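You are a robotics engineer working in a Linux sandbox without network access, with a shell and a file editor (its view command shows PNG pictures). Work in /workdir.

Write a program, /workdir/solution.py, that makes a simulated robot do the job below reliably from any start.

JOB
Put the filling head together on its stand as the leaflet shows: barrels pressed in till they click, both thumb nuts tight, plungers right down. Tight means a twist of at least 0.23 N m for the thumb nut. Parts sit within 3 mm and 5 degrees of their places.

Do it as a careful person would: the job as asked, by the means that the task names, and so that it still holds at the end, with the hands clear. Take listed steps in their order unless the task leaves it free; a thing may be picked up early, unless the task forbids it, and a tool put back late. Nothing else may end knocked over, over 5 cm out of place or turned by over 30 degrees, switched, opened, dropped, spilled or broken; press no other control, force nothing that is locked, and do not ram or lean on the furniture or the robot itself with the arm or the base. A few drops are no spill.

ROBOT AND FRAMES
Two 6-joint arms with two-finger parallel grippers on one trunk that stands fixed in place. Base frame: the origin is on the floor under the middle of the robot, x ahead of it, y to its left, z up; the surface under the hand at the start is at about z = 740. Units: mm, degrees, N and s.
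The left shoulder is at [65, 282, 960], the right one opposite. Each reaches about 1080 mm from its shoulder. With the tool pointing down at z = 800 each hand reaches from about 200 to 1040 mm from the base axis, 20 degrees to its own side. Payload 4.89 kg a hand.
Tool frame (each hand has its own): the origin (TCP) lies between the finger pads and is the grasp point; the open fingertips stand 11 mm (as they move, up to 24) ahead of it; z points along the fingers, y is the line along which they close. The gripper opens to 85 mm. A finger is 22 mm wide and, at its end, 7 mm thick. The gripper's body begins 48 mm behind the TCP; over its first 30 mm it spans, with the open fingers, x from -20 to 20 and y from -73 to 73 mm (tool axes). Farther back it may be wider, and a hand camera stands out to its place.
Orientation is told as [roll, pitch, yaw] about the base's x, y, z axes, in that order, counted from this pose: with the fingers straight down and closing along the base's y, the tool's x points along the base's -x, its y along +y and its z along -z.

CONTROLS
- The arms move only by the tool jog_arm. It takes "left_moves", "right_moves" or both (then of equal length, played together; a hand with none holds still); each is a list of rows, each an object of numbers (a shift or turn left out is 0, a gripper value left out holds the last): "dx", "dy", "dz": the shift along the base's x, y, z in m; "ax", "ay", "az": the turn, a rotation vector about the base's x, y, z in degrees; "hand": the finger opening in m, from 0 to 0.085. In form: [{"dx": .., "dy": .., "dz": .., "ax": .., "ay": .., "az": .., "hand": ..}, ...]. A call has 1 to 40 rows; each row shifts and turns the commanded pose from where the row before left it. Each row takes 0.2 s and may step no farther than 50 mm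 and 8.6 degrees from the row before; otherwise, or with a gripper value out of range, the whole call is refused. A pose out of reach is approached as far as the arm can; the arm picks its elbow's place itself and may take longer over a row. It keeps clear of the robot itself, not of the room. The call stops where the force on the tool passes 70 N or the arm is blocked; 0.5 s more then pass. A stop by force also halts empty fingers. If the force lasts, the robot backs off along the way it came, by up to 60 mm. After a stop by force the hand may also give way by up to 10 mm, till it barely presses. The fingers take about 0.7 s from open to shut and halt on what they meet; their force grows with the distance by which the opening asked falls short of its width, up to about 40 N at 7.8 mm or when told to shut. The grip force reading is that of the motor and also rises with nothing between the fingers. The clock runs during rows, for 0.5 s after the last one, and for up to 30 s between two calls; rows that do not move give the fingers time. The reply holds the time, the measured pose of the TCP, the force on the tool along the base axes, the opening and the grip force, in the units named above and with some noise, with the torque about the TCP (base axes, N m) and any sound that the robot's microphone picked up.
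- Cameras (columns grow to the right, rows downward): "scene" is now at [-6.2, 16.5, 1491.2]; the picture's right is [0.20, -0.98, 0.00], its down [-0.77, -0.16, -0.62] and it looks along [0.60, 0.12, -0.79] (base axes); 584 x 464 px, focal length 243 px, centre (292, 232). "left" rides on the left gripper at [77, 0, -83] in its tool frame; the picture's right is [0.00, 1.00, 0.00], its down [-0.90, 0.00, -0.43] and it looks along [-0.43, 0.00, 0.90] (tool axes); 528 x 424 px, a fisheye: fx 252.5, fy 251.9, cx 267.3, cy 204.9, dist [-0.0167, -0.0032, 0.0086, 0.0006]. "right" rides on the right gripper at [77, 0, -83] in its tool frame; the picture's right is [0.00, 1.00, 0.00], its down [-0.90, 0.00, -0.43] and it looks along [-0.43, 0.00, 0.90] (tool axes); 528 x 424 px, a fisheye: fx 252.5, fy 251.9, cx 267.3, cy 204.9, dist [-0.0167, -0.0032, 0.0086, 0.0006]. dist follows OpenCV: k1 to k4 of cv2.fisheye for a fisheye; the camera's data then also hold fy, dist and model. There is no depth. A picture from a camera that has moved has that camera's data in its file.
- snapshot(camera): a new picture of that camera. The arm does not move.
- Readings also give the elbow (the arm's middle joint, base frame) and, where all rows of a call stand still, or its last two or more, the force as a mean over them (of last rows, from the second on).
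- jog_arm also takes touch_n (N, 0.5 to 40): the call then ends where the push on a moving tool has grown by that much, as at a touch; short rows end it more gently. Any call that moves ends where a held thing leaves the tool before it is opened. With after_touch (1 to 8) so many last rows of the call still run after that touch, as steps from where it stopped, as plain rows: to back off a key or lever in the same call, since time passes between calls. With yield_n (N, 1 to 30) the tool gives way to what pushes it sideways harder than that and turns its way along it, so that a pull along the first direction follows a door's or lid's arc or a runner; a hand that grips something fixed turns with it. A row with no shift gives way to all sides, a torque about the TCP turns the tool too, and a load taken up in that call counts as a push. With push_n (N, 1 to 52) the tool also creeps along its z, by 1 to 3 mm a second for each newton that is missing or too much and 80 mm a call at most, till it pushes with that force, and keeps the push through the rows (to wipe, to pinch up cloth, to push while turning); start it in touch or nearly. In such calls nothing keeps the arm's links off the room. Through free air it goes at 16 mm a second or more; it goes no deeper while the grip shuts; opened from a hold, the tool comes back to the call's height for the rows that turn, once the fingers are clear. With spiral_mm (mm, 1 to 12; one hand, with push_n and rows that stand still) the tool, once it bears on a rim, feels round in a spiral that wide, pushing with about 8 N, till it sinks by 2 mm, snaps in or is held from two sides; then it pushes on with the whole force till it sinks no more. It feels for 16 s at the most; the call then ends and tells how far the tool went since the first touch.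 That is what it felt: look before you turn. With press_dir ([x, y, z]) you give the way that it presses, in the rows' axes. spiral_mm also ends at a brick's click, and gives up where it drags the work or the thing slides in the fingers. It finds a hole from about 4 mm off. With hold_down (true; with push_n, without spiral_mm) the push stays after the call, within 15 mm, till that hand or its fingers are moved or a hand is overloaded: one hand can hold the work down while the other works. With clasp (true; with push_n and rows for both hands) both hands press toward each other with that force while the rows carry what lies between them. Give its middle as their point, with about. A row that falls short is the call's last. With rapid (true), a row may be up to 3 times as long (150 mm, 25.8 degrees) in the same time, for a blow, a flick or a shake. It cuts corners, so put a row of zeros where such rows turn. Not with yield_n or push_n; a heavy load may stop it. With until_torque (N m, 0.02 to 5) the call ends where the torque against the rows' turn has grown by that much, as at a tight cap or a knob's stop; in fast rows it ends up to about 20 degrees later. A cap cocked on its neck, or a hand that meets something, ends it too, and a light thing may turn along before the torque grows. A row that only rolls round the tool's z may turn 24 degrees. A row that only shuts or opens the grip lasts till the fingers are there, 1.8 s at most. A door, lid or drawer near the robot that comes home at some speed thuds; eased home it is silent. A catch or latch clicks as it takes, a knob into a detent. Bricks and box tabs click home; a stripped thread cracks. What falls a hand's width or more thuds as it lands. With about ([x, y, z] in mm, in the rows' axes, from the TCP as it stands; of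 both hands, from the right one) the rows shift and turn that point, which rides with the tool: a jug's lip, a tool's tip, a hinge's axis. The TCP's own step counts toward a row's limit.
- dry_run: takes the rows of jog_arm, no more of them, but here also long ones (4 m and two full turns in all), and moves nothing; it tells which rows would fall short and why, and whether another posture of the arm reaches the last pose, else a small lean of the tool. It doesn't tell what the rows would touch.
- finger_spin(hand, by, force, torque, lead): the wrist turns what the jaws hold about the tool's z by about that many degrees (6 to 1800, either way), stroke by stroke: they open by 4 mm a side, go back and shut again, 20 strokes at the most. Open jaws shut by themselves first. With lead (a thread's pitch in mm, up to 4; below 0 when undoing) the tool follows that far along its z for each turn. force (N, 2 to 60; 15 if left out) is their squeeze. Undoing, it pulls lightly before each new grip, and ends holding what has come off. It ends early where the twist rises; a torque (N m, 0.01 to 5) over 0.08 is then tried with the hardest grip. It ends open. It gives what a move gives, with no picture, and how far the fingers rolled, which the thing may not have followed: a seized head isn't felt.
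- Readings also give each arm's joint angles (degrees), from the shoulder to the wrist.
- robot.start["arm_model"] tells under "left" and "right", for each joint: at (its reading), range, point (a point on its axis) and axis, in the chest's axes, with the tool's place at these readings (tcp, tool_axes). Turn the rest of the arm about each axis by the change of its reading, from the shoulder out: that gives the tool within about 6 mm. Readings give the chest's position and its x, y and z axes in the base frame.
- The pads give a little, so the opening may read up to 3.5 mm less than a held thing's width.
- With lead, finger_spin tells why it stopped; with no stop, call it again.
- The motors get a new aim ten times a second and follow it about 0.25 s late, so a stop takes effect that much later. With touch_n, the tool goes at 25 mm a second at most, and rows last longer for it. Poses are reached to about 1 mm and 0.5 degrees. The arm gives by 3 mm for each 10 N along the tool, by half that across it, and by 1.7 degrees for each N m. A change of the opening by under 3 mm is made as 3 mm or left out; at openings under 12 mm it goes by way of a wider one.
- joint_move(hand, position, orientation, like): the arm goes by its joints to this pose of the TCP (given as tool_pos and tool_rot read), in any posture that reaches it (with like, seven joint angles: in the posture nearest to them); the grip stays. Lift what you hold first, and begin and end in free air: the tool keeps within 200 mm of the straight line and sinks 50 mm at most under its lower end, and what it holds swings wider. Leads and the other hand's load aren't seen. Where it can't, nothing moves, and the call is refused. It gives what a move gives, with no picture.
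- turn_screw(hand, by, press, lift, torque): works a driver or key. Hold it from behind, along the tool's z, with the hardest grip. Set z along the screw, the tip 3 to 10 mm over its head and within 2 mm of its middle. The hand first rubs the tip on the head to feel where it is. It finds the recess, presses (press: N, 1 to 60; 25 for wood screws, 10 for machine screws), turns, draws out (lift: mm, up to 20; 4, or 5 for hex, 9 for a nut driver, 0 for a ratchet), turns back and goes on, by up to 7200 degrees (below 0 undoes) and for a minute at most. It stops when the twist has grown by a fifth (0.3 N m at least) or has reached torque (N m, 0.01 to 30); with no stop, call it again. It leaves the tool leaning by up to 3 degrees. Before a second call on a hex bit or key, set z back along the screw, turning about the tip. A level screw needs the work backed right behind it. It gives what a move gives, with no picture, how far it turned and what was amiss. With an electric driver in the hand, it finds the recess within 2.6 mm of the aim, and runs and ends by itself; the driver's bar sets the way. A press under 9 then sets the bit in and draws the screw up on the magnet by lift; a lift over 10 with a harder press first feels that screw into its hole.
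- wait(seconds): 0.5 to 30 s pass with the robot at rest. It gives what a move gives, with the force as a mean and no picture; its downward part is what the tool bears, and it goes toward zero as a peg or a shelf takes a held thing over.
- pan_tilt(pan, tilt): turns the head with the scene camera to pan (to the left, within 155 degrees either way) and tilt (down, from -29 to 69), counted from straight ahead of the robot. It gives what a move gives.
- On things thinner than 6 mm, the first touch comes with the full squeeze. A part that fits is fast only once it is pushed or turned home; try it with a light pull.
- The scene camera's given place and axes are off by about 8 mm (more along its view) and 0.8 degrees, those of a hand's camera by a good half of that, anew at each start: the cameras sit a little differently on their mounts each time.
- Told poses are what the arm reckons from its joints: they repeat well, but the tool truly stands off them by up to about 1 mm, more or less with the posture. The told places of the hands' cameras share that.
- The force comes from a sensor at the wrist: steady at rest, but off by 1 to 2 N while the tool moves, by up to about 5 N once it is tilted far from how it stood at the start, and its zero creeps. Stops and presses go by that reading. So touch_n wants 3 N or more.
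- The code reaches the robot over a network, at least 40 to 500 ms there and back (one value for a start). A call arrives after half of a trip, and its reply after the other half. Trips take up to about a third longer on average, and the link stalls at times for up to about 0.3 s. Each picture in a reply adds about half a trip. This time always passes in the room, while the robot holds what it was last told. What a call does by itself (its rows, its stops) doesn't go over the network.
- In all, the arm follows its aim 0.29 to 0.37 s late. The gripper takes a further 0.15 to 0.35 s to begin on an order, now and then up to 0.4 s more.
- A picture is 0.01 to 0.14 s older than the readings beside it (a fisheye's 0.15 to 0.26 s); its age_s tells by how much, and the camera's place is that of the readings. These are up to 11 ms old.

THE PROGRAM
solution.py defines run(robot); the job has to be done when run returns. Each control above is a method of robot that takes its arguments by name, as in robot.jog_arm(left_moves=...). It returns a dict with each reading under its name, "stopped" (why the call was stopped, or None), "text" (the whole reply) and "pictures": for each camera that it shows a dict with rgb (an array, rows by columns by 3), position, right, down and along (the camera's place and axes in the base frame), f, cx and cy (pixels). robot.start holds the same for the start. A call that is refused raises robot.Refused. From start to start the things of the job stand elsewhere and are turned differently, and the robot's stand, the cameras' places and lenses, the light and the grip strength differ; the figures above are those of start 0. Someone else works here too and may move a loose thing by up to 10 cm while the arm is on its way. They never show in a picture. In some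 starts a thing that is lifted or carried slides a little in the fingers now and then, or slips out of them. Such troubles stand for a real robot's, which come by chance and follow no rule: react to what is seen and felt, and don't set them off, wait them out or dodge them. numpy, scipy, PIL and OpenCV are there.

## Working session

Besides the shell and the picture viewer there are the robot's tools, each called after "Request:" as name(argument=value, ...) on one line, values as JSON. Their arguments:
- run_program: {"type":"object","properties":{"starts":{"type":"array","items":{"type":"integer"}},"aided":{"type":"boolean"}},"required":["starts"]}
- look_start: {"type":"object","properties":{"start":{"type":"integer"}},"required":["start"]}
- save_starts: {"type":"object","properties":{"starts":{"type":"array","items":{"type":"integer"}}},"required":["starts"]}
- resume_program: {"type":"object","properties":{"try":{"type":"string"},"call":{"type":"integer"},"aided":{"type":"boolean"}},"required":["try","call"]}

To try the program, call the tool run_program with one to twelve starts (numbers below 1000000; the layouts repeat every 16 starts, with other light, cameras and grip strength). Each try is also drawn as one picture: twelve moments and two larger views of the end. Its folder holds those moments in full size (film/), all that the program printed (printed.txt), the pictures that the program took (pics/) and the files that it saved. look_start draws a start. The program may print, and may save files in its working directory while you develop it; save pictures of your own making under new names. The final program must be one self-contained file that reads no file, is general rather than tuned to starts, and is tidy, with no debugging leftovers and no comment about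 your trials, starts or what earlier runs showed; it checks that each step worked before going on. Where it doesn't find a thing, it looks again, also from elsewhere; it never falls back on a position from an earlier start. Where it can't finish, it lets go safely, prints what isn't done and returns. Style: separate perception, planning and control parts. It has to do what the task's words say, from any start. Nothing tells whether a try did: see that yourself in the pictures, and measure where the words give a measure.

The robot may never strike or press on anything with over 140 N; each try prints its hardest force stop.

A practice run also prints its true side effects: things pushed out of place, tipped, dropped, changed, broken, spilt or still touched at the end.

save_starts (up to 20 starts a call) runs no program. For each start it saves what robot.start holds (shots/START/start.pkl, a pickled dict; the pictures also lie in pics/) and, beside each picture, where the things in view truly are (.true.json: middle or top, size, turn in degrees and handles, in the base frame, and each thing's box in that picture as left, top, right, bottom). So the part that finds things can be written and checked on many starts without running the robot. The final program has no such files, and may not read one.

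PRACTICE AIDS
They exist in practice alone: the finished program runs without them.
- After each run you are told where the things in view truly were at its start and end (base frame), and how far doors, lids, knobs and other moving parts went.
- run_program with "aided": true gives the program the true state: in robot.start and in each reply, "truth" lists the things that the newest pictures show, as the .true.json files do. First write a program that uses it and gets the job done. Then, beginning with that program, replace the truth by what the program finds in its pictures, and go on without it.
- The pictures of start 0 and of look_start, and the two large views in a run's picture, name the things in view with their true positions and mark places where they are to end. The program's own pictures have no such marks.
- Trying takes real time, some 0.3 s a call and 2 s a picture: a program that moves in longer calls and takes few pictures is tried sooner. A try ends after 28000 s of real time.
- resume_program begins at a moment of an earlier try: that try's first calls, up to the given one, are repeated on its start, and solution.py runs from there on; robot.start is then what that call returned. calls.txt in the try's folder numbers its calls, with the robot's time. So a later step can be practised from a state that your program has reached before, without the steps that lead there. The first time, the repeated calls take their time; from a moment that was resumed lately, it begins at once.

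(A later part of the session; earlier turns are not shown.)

```bash
cd /workdir; cat src/n_hand.py src/m_grips.py
```

```text
# ======================================================================================================
# Control: one hand
# ======================================================================================================

TOUCH = 5.0
STILL = [{}, {}]


class Mishap(Exception):
    """A step that didn't go as planned."""


class Dropped(Mishap):
    """The part has left the fingers."""


def rows_through(start, poses):
    """The rows of a move. The robot takes shifts in tenths of a mm, so the rounding is kept from adding up."""
    shifts = np.diff(np.round([pose.p - start.p for pose in [start] + poses], 1), axis=0) / 1000
    turns = [rotvec(b.R @ a.R.T) for a, b in zip([start] + poses, poses)]
    return [dict(zip(("dx", "dy", "dz", "ax", "ay", "az"), np.r_[step].tolist())) for step in zip(shifts, turns)]


class Hand:
    """One arm with its gripper and its camera, and the part that it holds."""

    def __init__(self, robot, side, readings):
        self.robot, self.side, self.readings = robot, side, readings
        self.sign = 1 if side == "left" else -1
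        self.arm = ArmModel(robot.start["arm_model"][side], readings["chest position"])
        self.camera = Camera(robot.start["pictures"][side], self.told)
        self.park = Pose([380, 480 * self.sign, TABLE_HEIGHT + 380], TOOL_DOWN)
        self.part = self.held = self.width = None
        self.clicks = 0

    @property
    def told(self):
        axes = Rotation.from_euler("xyz", self.readings[f"{self.side}_tool_rot"], degrees=True).as_matrix()
        return Pose(self.readings[f"{self.side}_tool_pos"], axes @ TOOL_DOWN)

    @property
    def pose(self):
        return self.told.shifted(self.camera.arm_error)

    @property
    def opening(self):
        return min(self.readings[f"{self.side}_width"], WIDEST)

    @property
    def parked(self):
        return norm(self.pose.p - self.park.p) < 20

    @property
    def load(self):
        return self.part and (self.part.kind, self.held)

    @property
    def solids(self):
        gripper = [solid.grown(0.8) for solid in finger_solids(round(self.opening)) + PALM_SOLIDS + MOUNTED_SOLIDS]
        return placed(gripper, self.pose) + limb_solids(self.arm, self.pose)

    def view(self, other, picture=None):
        """The given picture, or else a new one, as a view in which the other hand may show."""
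        picture = picture or self.robot.snapshot(camera=self.side)["pictures"][self.side]
        return View(self.camera, picture, self.told, self.opening, other.solids)

    def _call(self, control, **arguments):
        """Runs one control and takes in its readings; returns why it stopped early, if it did."""
        try:
            reply = control(**arguments)
        except self.robot.Refused as refusal:
            raise Mishap(f"the {self.side} arm refused a move: {refusal}") from None
        self.readings.update(reply)
        self.clicks += any(line.startswith("heard") and ("snap" in line or "click" in line)
                           for line in reply["text"].splitlines())
        stopped = reply["stopped"] or ""
        if self.part:
            self.part.pose = self.pose * self.held
            if self.opening < 1.5 or "left the tool" in stopped and self.opening < self.width - 1:
                raise Dropped(f"the {self.part.kind.name} slipped out of the {self.side} hand")
            if self.opening < self.width - 4:
                self.width = self.opening
                raise Mishap(f"the {self.part.kind.name} has turned in the {self.side} hand")
        return stopped

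    def jog(self, rows, **options):
        for first in range(0, len(rows), 40):
            stopped = self._call(self.robot.jog_arm, **{f"{self.side}_moves": rows[first:first + 40]}, **options)
            if stopped:
                return stopped
        return ""

    def _aimable(self, goal):
        """The nearest pose that lies whole millimetres away: the arm aims no finer."""
        return Pose(self.pose.p + np.round(goal.p - self.pose.p), goal.R)

    def follow(self, legs, opening=None):
        """Goes through free air along the legs of a route, halting at each corner, and then sets the fingers."""
        goal = self._aimable(legs[-1][-1])
        poses = [pose for leg in legs for pose in leg[(len(leg) + 1) % 2::2] + leg[-1:]]
        rows = rows_through(self.pose, poses + [goal])
        if opening is not None and abs(opening - self.opening) > 1:
            rows.append({"hand": opening / 1000})
        stopped = self.jog(rows)
        if stopped or norm(self.pose.p - goal.p) > 6:
            raise Mishap(f"the {self.side} arm didn't get where it was sent: {stopped or 'out of reach'}")

    def feel(self, *legs, touch=TOUCH):
        """Goes straight to each pose in turn, at its pace in mm a row, up to a touch; returns the way left."""
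        poses = [self.pose]
        for goal, pace in legs:
            start, goal = poses[-1], self._aimable(goal)
            shift, twisted = goal.p - start.p, rotvec(goal.R @ start.R.T)
            count = int(max(norm(shift) / pace, norm(twisted) / 3)) + 1
            poses += [Pose(start.p + u * shift, turn(u * twisted) @ start.R) for u in np.arange(1, count + 1) / count]
        self.jog(rows_through(poses[0], poses[1:]) + STILL, touch_n=touch)
        return norm(poses[-1].p - self.pose.p)

    def shift(self, shift, pace=5, touch=TOUCH):
        return self.feel((self.pose.shifted(shift), pace), touch=touch)

    def press(self, force):
        """Pushes down till the push has grown by this much; False if nothing stands against it."""
        return self.shift(-(force / 2 + 10) * Z, 1.2, force) > 2

    def shut(self):
        self.jog([{"hand": 0.0}] + STILL)

    def hold(self, part, held):
        self.part, self.held, self.width = part, held, self.opening
        part.pose = self.pose * held

    def let_go(self, opening):
        self.part = None
        self.jog([{"hand": min(opening, WIDEST) / 1000}] + STILL)

    def screw(self, degrees, pitch, torque):
        """Turns what lies between the fingers, by so much or up to this torque; True if it got to the torque."""
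        self.part = None
        return "torque asked for" in self._call(self.robot.finger_spin, hand=self.side, by=degrees, lead=pitch, torque=torque)


# ======================================================================================================
# Planning: grips, picks and placements
# ======================================================================================================

Grip = namedtuple("Grip", "tool width fits cost")
Pick = namedtuple("Pick", "hand part grip tool opening approach lift")
Placement = namedtuple("Placement", "tool short retreat")

TIGHTEST = 0.4
RELEASE = 4.5


def slanted(width, slant, bite, low, flipped):
    """The tool in the frame of a part whose axis it grips across, pointing toward the part's x.

    slant: the angle between the fingers and the part's downward axis.
    bite: how far the pads' leading corner reaches past that axis; low: the height of their lower corner.
    """
    sine, cosine = np.sin(np.radians(slant)), np.cos(np.radians(slant))
    along = np.array([sine, 0, -cosine])
    tip = np.array([bite - PAD_HALF_WIDTH * abs(cosine), 0, low + PAD_HALF_WIDTH * sine])
    return Pose(tip - fingertip(width) * along, axes_from(along, -Y if flipped else Y))


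def contact_length(solid, held):
    """Over what length of its axis the pads touch this solid of a part that has that pose in the tool."""
    x, _, z = held.to_world(solid.pose.p + np.outer(spread(solid.half[2], 0.5), Z)).T
    tip = fingertip(2 * solid.half[0])
    return 0.5 * np.sum((np.abs(x) < PAD_HALF_WIDTH) & (z < tip) & (z > tip - PAD_LENGTH))


def plate_grips(flipped):
    """Grips across the plate: square and deep, or with the fingertips just over its lowest edge, however it leans."""
    for aside, roll in product((0, -30, 30, -70, 70), range(-90, 91, 6)):
        axes = turn(roll * Y)
        width, lowest = np.ptp(PLATE.skin @ axes[:, 0]), -PLATE.height(axes)
        leaning = [(lowest + 1.3, 2), (lowest + 3, 3)] if abs(roll) < 60 else [(-3, 2), (4, 2)]
        for low, cost in leaning if roll else [(-11.5, 0), (-7, 1.5), (-2.7, 2.5)]:
            tool = Pose(aside * Y, axes @ turn(90 * Z)) * slanted(width, 0, PAD_HALF_WIDTH, low, flipped)
            yield Grip(tool, width, roll == 0, cost + abs(aside) / 20 + abs(roll) / 30)


def round_grips(kind, flipped):
    """Grips on a round part: along its axis, across it at a slant, and by its stem or its ends."""
    from_above, *from_aside = {NOZZLE: (12.5, 12.5, 16, 7), BARREL: (14, 4, -8, 16, -20, 26, -34),
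                               NUT: (-4.5, -7.5, -10, -2), PLUNGER: (38, 38, 43)}[kind]
    yield Grip(slanted(kind.width, 0, PAD_HALF_WIDTH, from_above, flipped), kind.width, True, 0)
    for slant, shallow, low in product((35, 45, 55, 65, 78, 90, 110, 130), (0, 3), from_aside):
        tool = slanted(kind.width, slant, kind.width / 2 - 1.3 - shallow, low, flipped)
        contact = contact_length(kind.body, tool.inverse())
        cost = abs(slant - 50) / 15 + 0.4 * shallow + 0.25 * max(0, 14 - contact) + abs(low - from_aside[0]) / 30
        if contact >= 7:
            yield Grip(tool, kind.width, slant <= 65 and kind is not NUT, cost)
    for (slant, low), bite in product(((90, -12.5), (105, -12), (120, -11)) if kind is NOZZLE else (), (9, 6, 4)):
        yield Grip(slanted(12, slant, bite, low, flipped), 12, False, 3 + (9 - bite) / 2)
    for bite, aside in product({NOZZLE: [-7.3], BARREL: [9.3, 7, 4.5]}.get(kind, []), (0, -4, 4)):
        length = 2 * kind.body.half[2]
        tool = Pose(kind.body.pose.p + [bite - fingertip(length), aside, 0], axes_from(X, -Z if flipped else Z))
        yield Grip(tool, length, False, 5 + abs(aside) / 8 - abs(bite) / 8)


@lru_cache(maxsize=None)
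def grips(kind):
    """All grips for a kind of part; fits tells whether it can be fitted to the head when held so."""
    return [grip for flipped in (False, True)
            for grip in (round_grips(kind, flipped) if kind.round else plate_grips(flipped))
            if not near(PALM_SOLIDS + MOUNTED_SOLIDS, grip.tool.to_local(kind.skin), 6)]


def aspects(kind, pose):
    """The frames that the part could as well be given, by its symmetry, with x about as far down as it goes."""
    ends = [pose, pose.nudged([0, 0, 0, 180, 0, 0])] if kind.reversible else [pose]
    if not kind.round:
        return [(end, 0.0) for end in ends]
    if abs(pose.axis[2]) > 0.8:
        return [(Pose(end.p, axes_from(end.axis, heading(yaw))), 0.0) for end in ends for yaw in range(0, 360, 15)]
    level = [Pose(end.p, axes_from(end.axis, cross(Z, end.axis))) for end in ends]
    return [(end.nudged([0, 0, 0, 0, 0, spin]), abs(spin) / 8) for end in level for spin in (0, -10, 10, -22, 22)]


def cheapest(searches):
    """The cost and the result of the best of many searches, or None.

    Each search yields its cost so far with None as it works, and at last its whole cost with its result.
    """
    queue = [(0.0, index, None, search) for index, search in enumerate(searches)]
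    while queue:
        cost, index, result, search = heapq.heappop(queue)
        if result is not None:
            return cost, result
        step = next(search, None)
        if step is not None:
            heapq.heappush(queue, (step[0], index, step[1], search))
    return None


def crowding(gap):
    """The cost of a tight place; none from 6 mm on."""
    return 12 / (min(gap, 6) + 1) - 12 / 7


def strain(arm, tool):
    """The cost of a pose that brings a joint close to its limit, or the wrist close to the robot's body."""
    joints, limbs = arm.posture(tool)
    margin = np.abs(arm.limits - joints[:, None]).min()
    return max(0, 16 - margin) / 4 + max(0, 260 - min(end[0] for _, end, _ in limbs[1:])) / 10


def way_out(space, tool, opening, enough):
    """The gap and the shift of the best short move of the empty hand away from a part."""
    best = -np.inf, None
    for way in (-tool.axis, Z, Z - tool.axis):
        if best[0] < enough - 0.2:
            best = max(best, (space.gap_along(tool, 45 * unit(way), opening, enough), 45 * unit(way)), key=lambda b: b[0])
    return best


def plan_lift(space, part, tool, width):
    """The shifts that take a gripped part out of where it lies, or None."""
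    cloud = part_cloud(part.kind)
    if abs(part.pose.axis[2]) > 0.9:
        return [45 * Z]
    least = space.body_gap(cloud, part.pose, 0.5) - 0.8
    for aside in [0 * Z] + [reach * heading(yaw) + 2 * Z for reach in (8, 16, 28) for yaw in range(0, 360, 45)]:
        stops = [share * aside for share in (0.5, 1)] + [aside + rise * Z for rise in range(4, 41, 6)]
        if (all(space.body_gap(cloud, part.pose.shifted(stop), 1) > least for stop in stops)
                and all(space.gap(tool.shifted(stop), width, None, 1) > 0 for stop in stops)):
            return [aside, 40 * Z] if norm(aside) else [40 * Z]
    return None


def search_pick(space, hand, part, grip, tool, cost):
    """A search (see cheapest) for how to come to this grip and leave with the part."""
    cost += grip.cost + max(0, angle(tool.axis, -Z) - 35) / 12
    yield cost, None
    shut = space.gap(tool, grip.width, None, 6)
    if shut < TIGHTEST:
        return
    cost += strain(space.arm, tool)
    yield cost + crowding(shut), None
    best = TIGHTEST, None, None
    for opening in sorted({min(grip.width + extra, WIDEST) for extra in (16, 10, 6)}, reverse=True):
        gap = space.gap(tool, opening, None, min(shut, (opening - grip.width) / 2))
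        if gap > best[0]:
            gap, approach = way_out(space, tool, opening, gap)
            best = max(best, (gap, opening, approach), key=lambda option: option[0])
    if best[1]:
        yield cost + crowding(best[0]), None
        lift = plan_lift(space, part, tool, grip.width)
        if lift:
            yield cost + crowding(best[0]) + len(lift) - 1, Pick(hand, part, grip, tool, *best[1:], lift)


def search_placement(space, tool, width, short, rise, cost):
    """A search (see cheapest) for how to come down from so high and let go, so far short of this pose."""
    yield cost, None
    end, opening = tool.shifted(short * Z), min(width + RELEASE, WIDEST)
    gap = space.gap(end, opening, None, 6)
    if gap >= TIGHTEST:
        cost += strain(space.arm, end)
        yield cost + crowding(gap), None
        gap, retreat = way_out(space, end, opening, space.gap_along(end, rise * Z, width, gap))
        if gap >= TIGHTEST:
            yield cost + crowding(gap), Placement(end, short, retreat)


def twist(arm, tool):
    """The cost of a tool that doesn't face the way that comes easiest to the arm."""
    facing = tool.axis if angle(tool.axis, -Z) > 15 else -tool.R[:, 0]
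    return abs(wrap(bearing(facing) - bearing(tool.p - arm.base) / 2)) / 90


def best_placement(space, kind, held, seat, near_to=None):
    """The cost and the best way to put a part, held so, into the seat; None if there is none."""
    def search(yaw, short):
        tool = seat.nudged([0, 0, 0, 0, 0, yaw]) * held.inverse()
        cost = norm(rotvec(tool.R @ near_to.R.T)) / 10 if near_to else twist(space.arm, tool)
        return search_placement(space, tool, kind.width, short, kind.entry + 12, cost + short / 5)

    return cheapest(search(yaw, short) for yaw in range(0, 360, 15 if kind.round else 180)
                    for short in ((2, 5, 8, 12) if kind is NOZZLE else (0,)))


def laying_axes(kind, tilt, held):
    """The axes that a part, held so, can be given on the table at this tilt, with the hand above it."""
    ends = [np.eye(3), turn(180 * X)][:1 + kind.reversible]
    options = [turn(tilt * Y) @ end @ turn(spin * Z) for end in ends for spin in (0, 180)[:1 + (kind.round and tilt > 0)]]
    return [turn(yaw * Z) @ axes for axes in options if (axes @ held.R.T)[2, 2] < -0.35 for yaw in range(0, 360, 30)]


@lru_cache(maxsize=None)
def laying_cost(kind, grip):
    """The cost of a grip for laying the part out: the later the first laying that it allows, the higher."""
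    points = hand_cloud(round(min(grip.width + RELEASE, WIDEST))).points.reshape(-1, 3)
    for rank, tilt in enumerate(kind.layings):
        for axes in laying_axes(kind, tilt, grip.tool.inverse())[::12]:
            if (Pose(kind.height(axes) * Z, axes) * grip.tool).to_world(points)[:, 2].min() > 0:
                return 10 * min(rank, 1)
    return 30


class Planner:
    """Chooses the hand, the part and the grip for the next move, given the scene and where the hands are."""

    def __init__(self, scene, hands):
        self.scene, self.hands = scene, hands
        self.failed = []

    def other(self, hand):
        return self.hands[hand is self.hands[0]]

    def space(self, hand, without=(), clearance=0.8, parked=False, shunned=()):
        """The hand's space; the other arm is taken where it is, or where it will be once it has made way."""
        other = self.other(hand)
        solids = arm_hull(other.arm, other.park if parked else other.pose) + self.scene.obstacles(without)
        return Space(hand.arm, [TRUNK] + solids + list(shunned), self.scene.table + clearance)

    def crowded(self, hand, poses):
        """Whether the other arm is in the way of any of these poses."""
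        other = self.other(hand)
        space = Space(hand.arm, arm_hull(other.arm, other.pose), 0)
        return any(space.gap(pose, hand.opening, hand.load, 25, slack=0) < 25 for pose in poses)

    def _pick_searches(self, hand, part, only_fitting):
        space = self.space(hand, [part], parked=True)
        across = -hand.sign * self.scene.station.to_local(part.pose.p)[1]
        cost = 0.3 * hand.parked + norm(part.pose.p - hand.arm.base) / 400 + max(0, across) / 300
        frames = aspects(part.kind, part.pose)
        for grip in grips(part.kind):
            for frame, spin in frames if grip.fits or not only_fitting else []:
                tool = frame * grip.tool
                if tool.axis[2] < -0.42:
                    tried = sum(norm(tool.p - old.p) < 6 and abs(tool.axis @ old.axis) > 0.99 for old in self.failed)
                    extra = spin + 3 * tried + (0 if only_fitting else laying_cost(part.kind, grip))
                    yield space, search_pick(space, hand, part, grip, tool, cost + extra)

    def fitting(self, parts, seat, placements):
        """The cost and the best pick from which one of the parts can go straight to the seat, or None.

        The placements that are worked out on the way are kept, by hand and grip, in the given dict.
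        """
        def search(space, picking):
            for cost, pick in picking:
                yield cost, None
                if pick:
                    key = pick.hand, pick.grip
                    if key not in placements:
                        placements[key] = best_placement(space, pick.part.kind, pick.grip.tool.inverse(), seat)
                    if placements[key]:
                        yield cost + placements[key][0], pick

        return cheapest(search(*entry) for hand in self.hands for part in parts
                        for entry in self._pick_searches(hand, part, True))

    def any_pick(self, parts):
        """The cost and the best pick of one of the parts, whatever the grip, or None."""
        return cheapest(picking for hand in self.hands for part in parts
                        for _, picking in self._pick_searches(hand, part, False))

    def next_pick(self, parts, seat):
        """The pick to make, and whether its part goes to the seat or is only laid out on the open table."""
        direct = self.fitting(parts, seat, {})
        indirect = None if direct and direct[0] < 8 else self.any_pick(parts)
        if direct and (not indirect or direct[0] < indirect[0] + 4):
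            return direct[1], True
        if not indirect:
            skin = np.vstack([part.pose.to_world(part.kind.skin) for part in parts])
            indirect = self.any_pick([other for other in self.scene.parts
                                      if other.seat is None and other not in parts and near(other.solids, skin, 45)])
        return indirect and (indirect[1], False)

    def open_places(self, part):
        """The costs and places on the table where there is room for the part."""
        scene, solids = self.scene, self.scene.obstacles([part])
        spots = grid(np.arange(-310, 100, 35), np.arange(-400, 401, 50), [0])
        spots = spots[np.all((spots[:, :2] > scene.bounds[0] + 110) & (spots[:, :2] < scene.bounds[1] - 110), axis=1)]
        places = scene.station.to_world(spots)
        rooms = np.min([solid.distance(places + 10 * Z) for solid in solids], axis=0) - part.kind.skin.max()
        costs = (norm(places - part.pose.p) / 200 + np.maximum(0, 70 - rooms) / 15
                 + np.maximum(0, spots[:, 0] + 200) / 60 + np.maximum(0, 400 - places[:, 0]) / 40)
        return [(cost, place) for cost, place, room in zip(costs, places, rooms) if room > 25]

    def laying_out(self, hand, seat):
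        """How to lay the held part on the open table: if it can be, so that it can go from there to the seat."""
        part, kind, placements, trials = hand.part, hand.part.kind, {}, iter(range(12))
        space, places = self.space(hand, [part], clearance=-3, parked=True), self.open_places(part)

        def search(cost, place, axes, short, onward):
            pose = Pose(place + kind.height(axes) * Z, axes)
            tool = pose * hand.held.inverse()
            cost += twist(hand.arm, tool) / 2 + 3 * abs(pose.axis[0] + 0.3)
            for cost, placement in search_placement(space, tool, hand.width, short, 40, cost):
                yield cost, None
                if placement and not onward:
                    yield cost, placement
                elif placement and next(trials, None) is not None:
                    kept, part.pose = part.pose, pose
                    after = self.fitting([part], seat, placements)
                    part.pose = kept
                    if after:
                        yield cost + max(0, after[0] - 5), placement

        ways = [(kind.layings[0], 0, True)] * bool(seat) + [(tilt, short, False) for short in (0, 10) for tilt in kind.layings]
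        for tilt, short, onward in ways:
            best = cheapest(search(cost, place, axes, short, onward) for axes in laying_axes(kind, tilt, hand.held)
                            for cost, place in places)
            if best:
                return best[1]
        return None

    def viewpoint(self, hand, marks, seen_from, without=(), shunned=()):
        """The cost and the way (no legs, to stay) to a pose from which the hand's camera sees much of the marks.

        The view is to differ from those from the given points. None if there is no such pose.
        """
        space, point = self.space(hand, clearance=20, shunned=shunned), marks.mean(axis=0)
        hiders = near(self.scene.solids(without), marks, 150) + self.other(hand).solids

        def search(tool, cost):
            eye = tool.to_world(hand.camera.mount.p)
            apart = min([90 - abs(90 - angle(eye - point, other - point)) for other in seen_from] + [60])
            cost += norm(eye - point) / 100 + (60 - apart) / 10 + norm(tool.p - hand.pose.p) / 400
            cost += norm(rotvec(tool.R @ hand.pose.R.T)) / 150
            yield cost, None
            if space.gap(tool, hand.opening) >= ROOMY:
                seen = unhidden(marks, eye, hiders + placed(finger_solids(round(hand.opening)), tool))
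                seen &= unit((tool * hand.camera.mount).to_local(marks))[:, 2] > 0.65
                cost += 8 * (1 - seen.mean()) + strain(hand.arm, tool)
                yield cost, None
                legs = [] if tool is here else space.route(hand.pose, tool, hand.opening, patience=6)
                if legs is not None and seen.any():
                    yield cost, legs

        here = hand.pose
        return cheapest([search(here, 0)] + [search(tool, 1) for tool in viewpoints(hand.camera, point)])
```

```bash
cd /workdir; for s in 20 24; do echo == $s; grep -v '^  #' runs/012_start$s/log.txt | cut -c1-150 | grep -E 'lower|!!!|fit_held|laying|real|===' ; done
```

```text
== 20
next_pick === nozzle right direct=True at[-257 281 14] slant65 w28 c1.2 open44 lean24 camz-0.9 lift1 (1.3s)
fit_held 2v nozzle m0.77 s0.63 moved[-0.9 0.1 -0.1] 1.8deg err[-0.0 -0.1 0.6] tilt 1.6/0 (0.7s)
lower False part-seat [0.6 -0.2 9.1] (0.0s)
!!! The nozzle met a rim; lifting it again.
fit_held 2v nozzle m0.82 s0.61 moved[-0.3 -0.3 0.1] 0.3deg err[0.3 0.2 0.4] tilt 0.3/1 (0.6s)
lower True part-seat [-0.7 0.3 4.6] (0.0s)
!!! Nozzle 1 is set into the shelf.
next_pick === nozzle right direct=False at[95 -127 14] slant78 w28 c2.0 open44 lean11 camz-1.0 lift1 (0.6s)
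laying_out [-217 -180 26] (4.5s)
next_pick === nozzle right direct=True at[-207 -201 14] slant55 w28 c0.3 open44 lean34 camz-0.8 lift1 (3.6s)
fit_held 2v nozzle m0.79 s0.56 moved[-0.1 0.3 -0.7] 0.8deg err[0.4 -0.7 -0.6] tilt 0.7/1 (0.8s)
lower True part-seat [0.3 -0.1 9.1] (0.0s)
!!! Nozzle 2 is set into the shelf.
next_pick === nozzle left direct=False at[114 107 14] slant90 w12 c3.0 open22 lean10 camz-1.0 lift1 (0.5s)
laying_out [-205 200 30] (2.7s)
next_pick === nozzle left direct=True at[-206 199 14] slant55 w28 c0.3 open44 lean35 camz-0.8 lift1 (3.6s)
fit_held 2v nozzle m0.83 s0.53 moved[-0.5 -0.7 -0.4] 1.5deg err[0.1 -0.2 0.4] tilt 1.5/1 (1.1s)
lower True part-seat [0.3 0.4 7.4] (0.0s)
!!! Nozzle 3 is set into the shelf.
next_pick === barrel left direct=True at[10 215 44] slant0 w22 c0.0 open38 lean1 camz0.0 lift1 (0.8s)
fit_held 2v barrel m0.76 s0.66 moved[0.6 -0.3 -0.4] 0.2deg err[0.9 -0.5 -0.9] tilt 0.4/0 (0.6s)
lower True part-seat [-0.3 -0.1 0.8] (0.0s)
!!! Barrel 1 is pressed in till it clicked.
next_pick === barrel left direct=True at[177 212 11] slant55 w22 c0.3 open38 lean35 camz0.8 lift1 (0.4s)
fit_held 2v barrel m0.70 s0.55 moved[-0.7 -0.2 1.1] 0.3deg err[0.1 -0.1 -0.7] tilt 0.5/0 (0.4s)
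lower True part-seat [-0.0 0.2 1.1] (0.0s)
!!! Barrel 2 is pressed in till it clicked.
next_pick === barrel left direct=True at[103 161 11] slant65 w22 c1.0 open38 lean25 camz0.9 lift1 (0.6s)
fit_held 2v barrel m0.73 s0.63 moved[-0.2 0.0 0.2] 0.1deg err[0.6 -0.4 -0.8] tilt 0.1/0 (0.4s)
lower True part-seat [0.5 0.2 0.8] (0.0s)
!!! Barrel 3 is pressed in till it clicked.
next_pick === guide plate right direct=True at[-120 0 20] slant0 w36 c0.0 open52 lean1 camz0.0 lift1 (0.7s)
fit_held 2v guide plate m0.65 s0.55 moved[-0.1 -0.5 0.2] 0.1deg err[-0.3 -0.0 -0.5] tilt 0.2/0 (0.5s)
lower True part-seat [-0.1 0.5 -0.3] (0.0s)
!!! Guide plate 1 is pressed down to its stop.
next_pick === thumb nut right direct=True at[-63 -210 8] slant0 w28 c0.0 open44 lean0 camz0.0 lift1 (0.6s)
fit_held 2v thumb nut m0.77 s0.56 moved[-1.1 0.1 0.2] 2.2deg err[-0.2 0.1 -0.1] tilt 2.3/0 (0.7s)
lower True part-seat [-0.4 0.6 5.3] (0.0s)
!!! Thumb nut 1 is tightened to 0.4 N m.
next_pick === thumb nut right direct=False at[-63 -96 8] slant35 w28 c1.6 open44 lean35 camz-0.6 lift1 (0.4s)
!!! The thumb nut isn't where it was; looking for it.
next_pick === thumb nut right direct=True at[-99 -182 8] slant0 w28 c0.0 open44 lean0 camz0.0 lift1 (0.6s)
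fit_held 2v thumb nut m0.78 s0.50 moved[-0.4 0.3 0.2] 2.3deg err[-0.4 0.1 0.5] tilt 2.6/1 (0.7s)
lower False part-seat [-0.0 -0.0 14.5] (0.0s)
!!! The thumb nut met a rim; lifting it again.
fit_held 2v thumb nut m0.78 s0.50 moved[0.4 0.0 -0.2] 0.1deg err[0.2 0.7 -0.5] tilt 0.2/2 (0.7s)
lower True part-seat [0.2 0.3 5.1] (0.0s)
!!! Thumb nut 2 is tightened to 0.4 N m.
next_pick === plunger right direct=True at[10 -259 63] slant0 w22 c0.0 open38 lean0 camz0.0 lift1 (0.9s)
fit_held 2v plunger m0.82 s0.60 moved[0.7 0.5 0.6] 0.0deg err[1.0 0.4 0.6] tilt 0.0/0 (0.9s)
lower True part-seat [0.3 -0.0 0.4] (0.0s)
!!! Plunger 1 is pressed down to its stop.
next_pick === plunger right direct=True at[10 -215 63] slant0 w22 c0.0 open38 lean0 camz0.0 lift1 (1.7s)
fit_held 2v plunger m0.83 s0.57 moved[0.3 0.6 0.5] 0.6deg err[0.7 0.9 1.0] tilt 0.4/0 (0.9s)
lower True part-seat [-0.3 0.6 0.7] (0.0s)
!!! Plunger 2 is pressed down to its stop.
next_pick === plunger right direct=True at[10 -171 63] slant0 w22 c0.0 open38 lean0 camz0.0 lift1 (0.6s)
fit_held 2v plunger m0.85 s0.59 moved[0.6 0.6 0.2] 1.2deg err[0.3 0.0 0.5] tilt 1.3/1 (0.9s)
lower True part-seat [0.1 0.5 -0.1] (0.0s)
!!! Plunger 3 is pressed down to its stop.
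!!! The filling head is put together.
real 1945 cpu 135
== 24
next_pick === nozzle left direct=True at[-253 166 14] slant55 w28 c0.3 open44 lean35 camz-0.8 lift1 (1.9s)
fit_held 2v nozzle m0.77 s0.54 moved[1.0 -0.4 -0.0] 1.2deg err[1.8 -1.0 0.2] tilt 1.0/1 (0.6s)
lower True part-seat [0.9 -0.8 2.2] (0.0s)
!!! Nozzle 1 is set into the shelf.
next_pick === nozzle left direct=True at[-100 340 14] slant55 w28 c0.3 open44 lean35 camz-0.8 lift1 (3.5s)
fit_held 2v nozzle m0.69 s0.53 moved[0.1 -0.7 -0.5] 0.6deg err[0.1 -0.8 0.4] tilt 0.6/2 (0.7s)
lower False part-seat [-0.3 -0.4 9.5] (0.0s)
!!! The nozzle met a rim; lifting it again.
fit_held 2v nozzle m0.67 s0.52 moved[0.8 -0.1 -0.3] 0.5deg err[0.3 -1.0 -0.3] tilt 0.2/2 (0.9s)
lower True part-seat [0.1 -0.9 5.5] (0.0s)
!!! Nozzle 2 is set into the shelf.
next_pick === nozzle right direct=True at[-197 10 14] slant55 w28 c0.3 open44 lean35 camz-0.8 lift1 (3.6s)
fit_held 2v nozzle m0.55 s0.59 moved[0.5 1.0 -0.1] 0.0deg err[1.4 1.7 -0.1] tilt 0.2/1 (0.6s)
lower False part-seat [0.3 0.8 9.9] (0.0s)
!!! The nozzle met a rim; lifting it again.
fit_held 2v nozzle m0.55 s0.57 moved[0.3 0.1 -0.3] 0.1deg err[1.4 2.1 -0.3] tilt 0.4/2 (0.9s)
lower False part-seat [0.2 0.5 9.8] (0.0s)
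lower False part-seat [1.0 -0.1 10.8] (0.0s)
lower True part-seat [1.2 1.5 4.8] (0.0s)
!!! Nozzle 3 is set into the shelf.
next_pick === barrel left direct=True at[184 297 11] slant55 w22 c0.3 open38 lean35 camz-0.8 lift1 (0.8s)
fit_held 2v barrel m0.83 s0.64 moved[0.0 -0.1 -0.3] 0.3deg err[1.5 -1.2 0.2] tilt 0.3/0 (0.5s)
lower True part-seat [0.0 -0.4 1.6] (0.0s)
!!! Barrel 1 is pressed in till it clicked.
next_pick === barrel left direct=True at[91 189 11] slant55 w22 c0.7 open38 lean35 camz-0.8 lift1 (0.5s)
fit_held 2v barrel m0.80 s0.58 moved[0.1 -0.2 -0.3] 1.5deg err[1.1 0.1 0.3] tilt 1.2/1 (0.6s)
lower True part-seat [0.2 -0.3 1.5] (0.0s)
!!! Barrel 2 is pressed in till it clicked.
next_pick === barrel left direct=False at[-53 203 11] slant90 w80 c4.9 open85 lean22 camz0.0 lift1 (1.9s)
laying_out [-202 202 19] (0.5s)
next_pick === barrel left direct=True at[-198 204 11] slant55 w22 c0.3 open38 lean35 camz-0.8 lift1 (0.2s)
fit_held 2v barrel m0.87 s0.59 moved[1.2 -0.3 0.0] 0.2deg err[1.5 -0.7 0.0] tilt 0.2/0 (0.4s)
lower True part-seat [0.1 -0.0 1.8] (0.0s)
!!! Barrel 3 is pressed in till it clicked.
next_pick === guide plate right direct=True at[-120 0 20] slant0 w36 c0.0 open52 lean1 camz0.0 lift1 (0.9s)
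fit_held 2v guide plate m0.70 s0.53 moved[-0.2 0.2 0.0] 0.1deg err[-0.1 -0.6 -0.4] tilt 0.5/1 (0.7s)
lower True part-seat [-0.6 0.5 0.4] (0.0s)
!!! Guide plate 1 is pressed down to its stop.
next_pick === thumb nut right direct=True at[-189 -138 8] slant0 w28 c0.0 open44 lean0 camz0.0 lift1 (1.0s)
fit_held 2v thumb nut m0.75 s0.50 moved[-0.6 -0.3 0.3] 2.9deg err[0.0 -0.7 0.8] tilt 2.6/2 (0.5s)
lower True part-seat [-0.3 -0.3 6.1] (0.0s)
!!! Thumb nut 1 is tightened to 0.4 N m.
next_pick === thumb nut right direct=True at[-109 -206 8] slant0 w28 c0.0 open44 lean0 camz0.0 lift1 (0.7s)
fit_held 2v thumb nut m0.74 s0.46 moved[0.2 0.3 0.6] 0.3deg err[0.9 0.2 -0.1] tilt 0.6/1 (0.8s)
lower True part-seat [0.2 0.6 5.4] (0.0s)
!!! Thumb nut 2 is tightened to 0.4 N m.
next_pick === plunger right direct=True at[10 -259 63] slant0 w22 c0.0 open38 lean0 camz0.0 lift1 (0.9s)
fit_held 2v plunger m0.79 s0.55 moved[1.4 -0.2 0.1] 0.5deg err[0.3 -0.2 0.6] tilt 0.9/0 (0.7s)
lower True part-seat [0.3 0.3 0.7] (0.0s)
!!! Plunger 1 is pressed down to its stop.
next_pick === plunger right direct=True at[10 -215 63] slant0 w22 c0.0 open38 lean0 camz0.0 lift1 (1.5s)
fit_held 2v plunger m0.82 s0.62 moved[0.5 -0.2 -0.1] 0.3deg err[1.4 0.3 1.3] tilt 0.3/1 (0.9s)
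lower True part-seat [0.1 1.0 1.3] (0.0s)
!!! Plunger 2 is pressed down to its stop.
next_pick === plunger right direct=True at[10 -171 63] slant0 w22 c0.0 open38 lean1 camz0.0 lift1 (0.7s)
fit_held 2v plunger m0.82 s0.55 moved[0.3 -0.2 -0.5] 0.5deg err[0.6 0.9 1.8] tilt 0.6/1 (0.9s)
lower True part-seat [-0.2 0.1 1.8] (0.0s)
!!! Plunger 3 is pressed down to its stop.
!!! The filling head is put together.
real 2112 cpu 110
```

```bash
cd /workdir; cat dev/rec.py; cat dev/replay.py; grep -n "spiral" tmp/src_011/*.py | head
```

```text
# ---- development recorder (not part of the final program)
import pickle, time, traceback
LOG=open('log.txt','w'); CALLS=[]; TRUTH=[[]]; CUR=[None]; T0=time.time(); LIMIT=dict(clock=1700,real=3600,trouble=14); TROUBLE=[0]
def log(*a): _print(*a,file=LOG,flush=True)
_print=print
class Abort(BaseException): pass
def fmt(v,n=1): return '['+' '.join(f'{x:.{n}f}' for x in v)+']'
class Rec:
    def __init__(s,r): s._r=r; s.start=r.start; s.Refused=r.Refused; s.n=0; s.clock=0
    def __getattr__(s,name):
        def f(**kw):
            if s.clock>LIMIT['clock'] or time.time()-T0>LIMIT['real'] or TROUBLE[0]>LIMIT['trouble']: raise Abort('watchdog')
            s.n+=1; t=time.time(); rep=getattr(s._r,name)(**kw); small=dict(rep); t=time.time()-t
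            if rep.get('pictures'): small['pictures']={k:{**p,'rgb':cv2.imencode('.png',np.asarray(p['rgb']))[1].tobytes()} for k,p in rep['pictures'].items()}
            CALLS.append((name,kw,small))
            if name=='snapshot': TRUTH[0]=rep.get('truth') or TRUTH[0]; log(f'  #{s.n} r{t:.0f} snap',kw['camera']); return rep
            s.clock=rep['clock']; h=kw.get('hand') or ('left' if 'left_moves' in kw else 'right'); rows=kw.get(h+'_moves',[])
            opt=' '.join(f'{k}={v}' for k,v in kw.items() if not k.endswith('_moves'))
            extra=[l for l in rep['text'].split('\n') if not l.startswith(('left','right','chest','head','clock','stopped'))]
            stop=(rep['stopped'] or '').replace('the force on the tool changed by as much as was asked','TOUCH').split('; the commanded')[0]
            log(f"  #{s.n} r{t:.0f} t{rep['clock']:.0f} {h[0]} {name[:3]} {len(rows)} {opt} {fmt(rep[h+'_tool_pos'])} F{fmt(rep[h+'_ft_force'],0)} w{rep[h+'_width']}",stop[:200],extra or '')
            return rep
        return f
NAMES={'nozzle':'filling nozzle','barrel':'dosing barrel','guide plate':'guide plate','thumb nut':'thumb nut','plunger':'dosing plunger'}
def vs_truth(kind,pose):
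    T=[t for t in TRUTH[0] if t['name']==NAMES[kind.name]]; a=angle(pose.axis,Z)
    if not T: return f'tilt {a:.1f}'
    t=min(T,key=lambda t:norm(pose.p-t['centre']))
    return f"err{fmt(pose.p-t['centre'])} tilt {a:.1f}/{t['tilt']}"
def note(name,part,result):
    J=CUR[0]; sc=J.scene
    CALLS.append(('note',name,dict(parts=[(p.kind.name,p.pose.p,p.pose.R,p.seat) for p in sc.parts],which=[i for i,p in enumerate(sc.parts) if p is part],station=(sc.station.p,sc.station.R),bounds=sc.bounds,
        cams={h.side:(h.camera.mount.p,h.camera.mount.R,h.camera.arm_error) for h in J.hands},surround=[(s.pose.p,s.pose.R,s.half) for s in sc.surroundings],
        clutter=[(s.pose.p,s.pose.R,s.half) for s in sc.clutter],result=(result.pose.p,result.pose.R) if isinstance(result,Fit) else None)))
DEPTH=[0]
def spy(name,show):
    old=globals()[name]
    def new(*a,**k):
        t=time.process_time(); DEPTH[0]+=1
        try: r=old(*a,**k)
        finally: DEPTH[0]-=1
        if not DEPTH[0]: log(name,show(r,*a),f'({time.process_time()-t:.1f}s)'); note(name,a[0],r)
        return r
    globals()[name]=new
def showfit(r,kind,before): return f"{kind.name} m{r.match:.2f} s{r.share:.2f} moved{fmt(r.pose.p-before.p)} {angle(r.pose.axis,before.axis):.1f}deg {vs_truth(kind,r.pose)}"
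spy('fit_again',lambda r,p,*a:showfit(r,p.kind,p.pose))
spy('fit_held',lambda r,p,t,v,*a:f'{len(v)}v '+showfit(r,p.kind,p.pose))
spy('fit_upright',lambda r,e,pose,rise:f'{len(e.layers)}v '+showfit(r,e.kind,pose))
spy('find_parts',lambda r,k,sc,v,*a:f'{len(v)}v {k.name} '+'; '.join(fmt(sc.station.to_local(p.pose.p),0)+f'{angle(p.pose.axis,Z):.0f}' for p in r))
spy('calibrate',lambda r,*a:f'{fmt(r[0].p)} yaw {bearing(r[0].R[:,0]):.2f} q{r[1]:.2f} '+' '.join(fmt(h.camera.arm_error) for h in CUR[0].hands))
def spym(cls,name,show):
    old=getattr(cls,name)
    def new(s,*a,**k):
        t=time.process_time(); r=old(s,*a,**k); log(name,show(r,*a),f'({time.process_time()-t:.1f}s)'); return r
    setattr(cls,name,new)
spym(Planner,'next_pick',lambda r,*a:r and f"=== {r[0].part.kind.name} {r[0].hand.side} direct={r[1]} at{fmt(CUR[0].scene.station.to_local(r[0].part.pose.p),0)} slant{angle(r[0].grip.tool.axis,-Z):.0f} w{r[0].grip.width:.0f} c{r[0].grip.cost:.1f} open{r[0].opening:.0f} lean{angle(r[0].tool.axis,-Z):.0f} camz{r[0].grip.tool.R[2,0]:.1f} lift{len(r[0].lift)}")
spym(Planner,'laying_out',lambda r,*a:r and fmt(CUR[0].scene.station.to_local(r.tool.p),0))
spym(Job,'line_up',lambda r,*a:r and f'short{r.short} az{bearing(r.tool.axis):.0f}')
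spym(Job,'lower',lambda r,hand,seat,*a:f'{r} part-seat {fmt(hand.part.pose.p-seat.p)}')
def print(*a,**k):
    _print(*a,**k); text=' '.join(map(str,a)); log('!!!',text)
    TROUBLE[0]+=not (' is ' in text and text.split(' is ')[0][-1].isdigit())
_run=run; _init=Job.__init__
def __init(s,r): CUR[0]=s; _init(s,r)
Job.__init__=__init
def run(robot):
    try: _run(Rec(robot))
    except BaseException: print(traceback.format_exc()[-1200:])
    finally:
        log('real',round(time.time()-T0),'cpu',round(time.process_time()))
        pickle.dump(dict(start=robot.start,calls=CALLS),open('calls.pkl','wb'))
from lib import *
KIND={k.name:k for k in KINDS}
class Run:
    def __init__(s,name):
        d=pickle.load(open(f'/workdir/runs/{name}/calls.pkl','rb')); s.start=d['start']; st=s.start
        s.cams={h:Camera(st['pictures'][h],tool_of(st,h)) for h in('left','right')}
        s.first=[View(s.cams[h],st['pictures'][h],tool_of(st,h),85) for h in s.cams]
        s.calls={}; s.notes=[]; s.read={0:dict(st)}; n=0; cur=dict(st)
        for name,kw,rep in d['calls']:
            if name=='note': s.notes.append((n,kw,rep)); continue
            n+=1; s.calls[n]=(name,kw,rep); cur={**cur,**{k:v for k,v in rep.items() if k!='pictures'}}; s.read[n]=cur
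        s._v={}; s.use(s.notes[min(2,len(s.notes)-1)][2])
    def use(s,note):
        for h,(p,R,e) in note['cams'].items(): s.cams[h].mount=Pose(p,R); s.cams[h].arm_error=e
    def snaps(s,a=0,b=10**9): return [n for n,c in s.calls.items() if c[0]=='snapshot' and a<=n<=b]
    def view(s,n):
        if n not in s._v:
            name,kw,rep=s.calls[n]; h=kw['camera']; p=dict(rep['pictures'][h]); p['rgb']=cv2.imdecode(np.frombuffer(p['rgb'],np.uint8),1)
            o='left' if h=='right' else 'right'; t=tool_of(s.read[n],o).shifted(s.cams[o].arm_error); other=placed([x.grown(.8) for x in finger_solids(round(min(85,s.read[n][o+'_width'])))+PALM_SOLIDS+MOUNTED_SOLIDS],t)+limb_solids(ArmModel(s.start['arm_model'][o],s.start['chest position']),t)
            s._v[n]=View(s.cams[h],p,tool_of(s.read[n],h),min(85,s.read[n][h+'_width']),other); s._v[n].raw=p['rgb']; s._v[n].side=h
        return s._v[n]
    def truth(s,n,kind=None): return [t for t in s.calls[n][2].get('truth',[]) if kind is None or t['name']==NAME[kind.name]]
    def scene(s,note):
        sc=Scene(Pose(*note['station'])); sc.surroundings=[Box(Pose(p,R),h) for p,R,h in note['surround']]
        for k,p,R,seat in note['parts']: q=Part(KIND[k],Pose(p,R)); q.seat=seat; sc.parts.append(q)
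        if 'bounds' in note: sc.bounds=note['bounds']
        sc.clutter=[Box(Pose(p,R),h) for p,R,h in note.get('clutter',[])]
        return sc
    def note_at(s,n): return [x for x in s.notes if x[0]>=n][0][2]
def zoom(v,centre,half,k):
    px=v.project(np.asarray(centre,float)); M=np.float32([[k,0,half*k-px[0]*k],[0,k,half*k-px[1]*k]])
    return cv2.warpAffine(np.ascontiguousarray(v.raw[:,:,::-1]),M,(int(2*half*k),)*2,flags=cv2.INTER_CUBIC),M
def overlay(im,M,v,solids,col=(0,0,255),hiders=()):
    P=v.project(visible_edges(solids,v.pose.p,solids+list(hiders),2.5)[0]); dots(im,P@M[:,:2].T+M[:,2]-.5,1,col,0)
tmp/src_011/n_hand.py:108:        self.jog(STILL, push_n=push, spiral_mm=4, press_dir=[0, 0, -1])
```

```bash
cd /workdir; grep -n -B6 -A1 'lower False' runs/012_start19/log.txt | cut -c1-230 | head -80
```

```text
139-  #106 r2 snap right
140-  #107 r9 t344 l jog 17  [668.1 129.5 1047.0] F[-0 -0 -1] w31.3  
141-  #108 r2 snap left
142-fit_held 2v nozzle m0.52 s0.64 moved[0.2 0.6 0.3] 0.2deg err[1.1 1.0 -0.3] tilt 0.5/1 (0.8s)
143-line_up short5 az60 (2.2s)
144-  #109 r15 t352 r jog 27 touch_n=5.0 [616.8 45.6 846.4] F[0 -2 -0] w28.1 stopped in row 26 (right hand): TOUCH 
145:lower False part-seat [0.7 1.0 9.6] (0.0s)
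146-!!! The nozzle met a rim; lifting it again.
--
148-  #111 r4 t357 r jog 3  [616.8 45.2 890.2] F[0 -2 0] w28.1  
149-  #112 r2 snap right
150-  #113 r2 snap left
151-fit_held 2v nozzle m0.51 s0.59 moved[-0.6 0.2 -0.0] 0.1deg err[0.4 1.6 -0.1] tilt 0.2/1 (0.8s)
152-line_up short5 az60 (1.3s)
153-  #114 r13 t364 r jog 27 touch_n=5.0 [616.9 45.0 846.6] F[0 -2 0] w28.1 stopped in row 26 (right hand): TOUCH 
154:lower False part-seat [0.1 0.6 9.7] (0.0s)
155-  #115 r4 t367 r jog 12 touch_n=5.0 [618.2 44.9 846.9] F[-1 -2 1] w28.1 stopped in row 9 (right hand): TOUCH 
156:lower False part-seat [1.3 0.5 10.0] (0.0s)
157-  #116 r4 t369 r jog 12 touch_n=5.0 [617.9 45.7 845.6] F[-0 -2 -1] w28.1 stopped in row 10 (right hand): TOUCH 
158:lower False part-seat [1.0 1.4 8.7] (0.0s)
159-  #117 r4 t372 r jog 12 touch_n=5.0 [617.0 45.8 845.8] F[1 -2 -1] w28.1 stopped in row 9 (right hand): TOUCH 
160:lower False part-seat [0.3 1.5 9.0] (0.0s)
161-  #118 r3 t374 r jog 12 touch_n=5.0 [613.5 43.7 849.8] F[1 -2 1] w28.1 stopped in row 6 (right hand): TOUCH 
162:lower False part-seat [-3.1 -0.5 13.0] (0.0s)
163-  #119 r4 t376 r jog 14 touch_n=5.0 [615.0 42.5 849.3] F[0 -2 0] w28.1 stopped in row 9 (right hand): TOUCH 
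164:lower False part-seat [-1.8 -1.5 12.6] (0.0s)
165-  #120 r5 t379 r jog 14 touch_n=5.0 [617.3 41.5 849.9] F[0 -1 1] w28.1 stopped in row 9 (right hand): TOUCH 
166:lower False part-seat [0.5 -2.8 13.1] (0.0s)
167-!!! The nozzle met a rim; lifting it again.
--
237-  #172 r7 t557 r jog 14  [634.8 -40.6 1082.2] F[-0 0 0] w32.9  
238-  #173 r2 snap right
239-fit_held 2v barrel m0.81 s0.61 moved[0.8 -0.1 -0.7] 1.7deg err[0.3 -0.0 -0.6] tilt 1.6/178 (0.7s)
240-  #174 r4 t560 l jog 3 touch_n=5.0 [605.0 -26.5 883.7] F[-0 3 1] w22.1  
241-line_up short0 az0 (3.0s)
242-  #175 r5 t563 l jog 16 touch_n=5.0 [605.0 -26.5 866.0] F[-0 3 1] w22.1 stopped in row 11 (left hand): TOUCH 
243:lower False part-seat [-0.2 0.2 8.4] (0.0s)
244-!!! The barrel met a rim; lifting it again.
--
334-  #240 r8 t759 l jog 20  [709.0 67.7 972.8] F[1 -1 0] w40.0  
335-  #241 r2 snap left
336-fit_held 2v thumb nut m0.74 s0.56 moved[-0.5 -0.2 1.0] 2.3deg err[-0.1 0.5 0.7] tilt 2.2/0 (0.7s)
337-  #242 r4 t762 r jog 3 touch_n=5.0 [623.4 -79.8 947.5] F[-0 0 0] w27.1  
338-line_up short0 az15 (1.9s)
339-  #243 r6 t764 r jog 17 touch_n=5.0 [624.8 -78.5 931.0] F[-1 -0 2] w27.1 stopped in row 11 (right hand): TOUCH 
340:lower False part-seat [0.7 0.8 15.9] (0.0s)
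341-!!! The thumb nut met a rim; lifting it again.
--
343-  #245 r3 t768 r jog 3  [624.4 -79.9 946.6] F[-1 1 -0] w27.1  
344-  #246 r2 snap right
345-  #247 r3 snap left
346-fit_held 2v thumb nut m0.77 s0.55 moved[0.1 -0.4 -0.3] 0.0deg err[-0.2 0.3 0.4] tilt 0.4/2 (0.9s)
347-line_up short0 az15 (1.8s)
348-  #248 r9 t774 r jog 17 touch_n=5.0 [624.6 -78.9 930.9] F[-1 0 0] w27.1 stopped in row 12 (right hand): TOUCH 
349:lower False part-seat [0.4 0.3 15.5] (0.0s)
350-  #249 r6 t776 r jog 15 touch_n=5.0 [626.4 -78.9 932.3] F[-0 0 1] w27.1 stopped in row 8 (right hand): TOUCH 
351:lower False part-seat [2.2 0.3 16.9] (0.0s)
352-  #250 r6 t778 r jog 16 touch_n=5.0 [625.3 -76.5 932.0] F[-0 1 1] w27.1 stopped in row 10 (right hand): TOUCH 
353:lower False part-seat [1.1 2.6 16.6] (0.0s)
354-  #251 r5 t781 r jog 16 touch_n=5.0 [623.6 -78.5 930.7] F[0 -1 1] w27.1 stopped in row 10 (right hand): TOUCH 
355:lower False part-seat [-0.6 0.6 15.3] (0.0s)
356-  #252 r7 t785 r jog 15 touch_n=5.0 [623.9 -79.2 921.5] F[0 -0 1] w27.1 stopped in row 15 (right hand): TOUCH 
```

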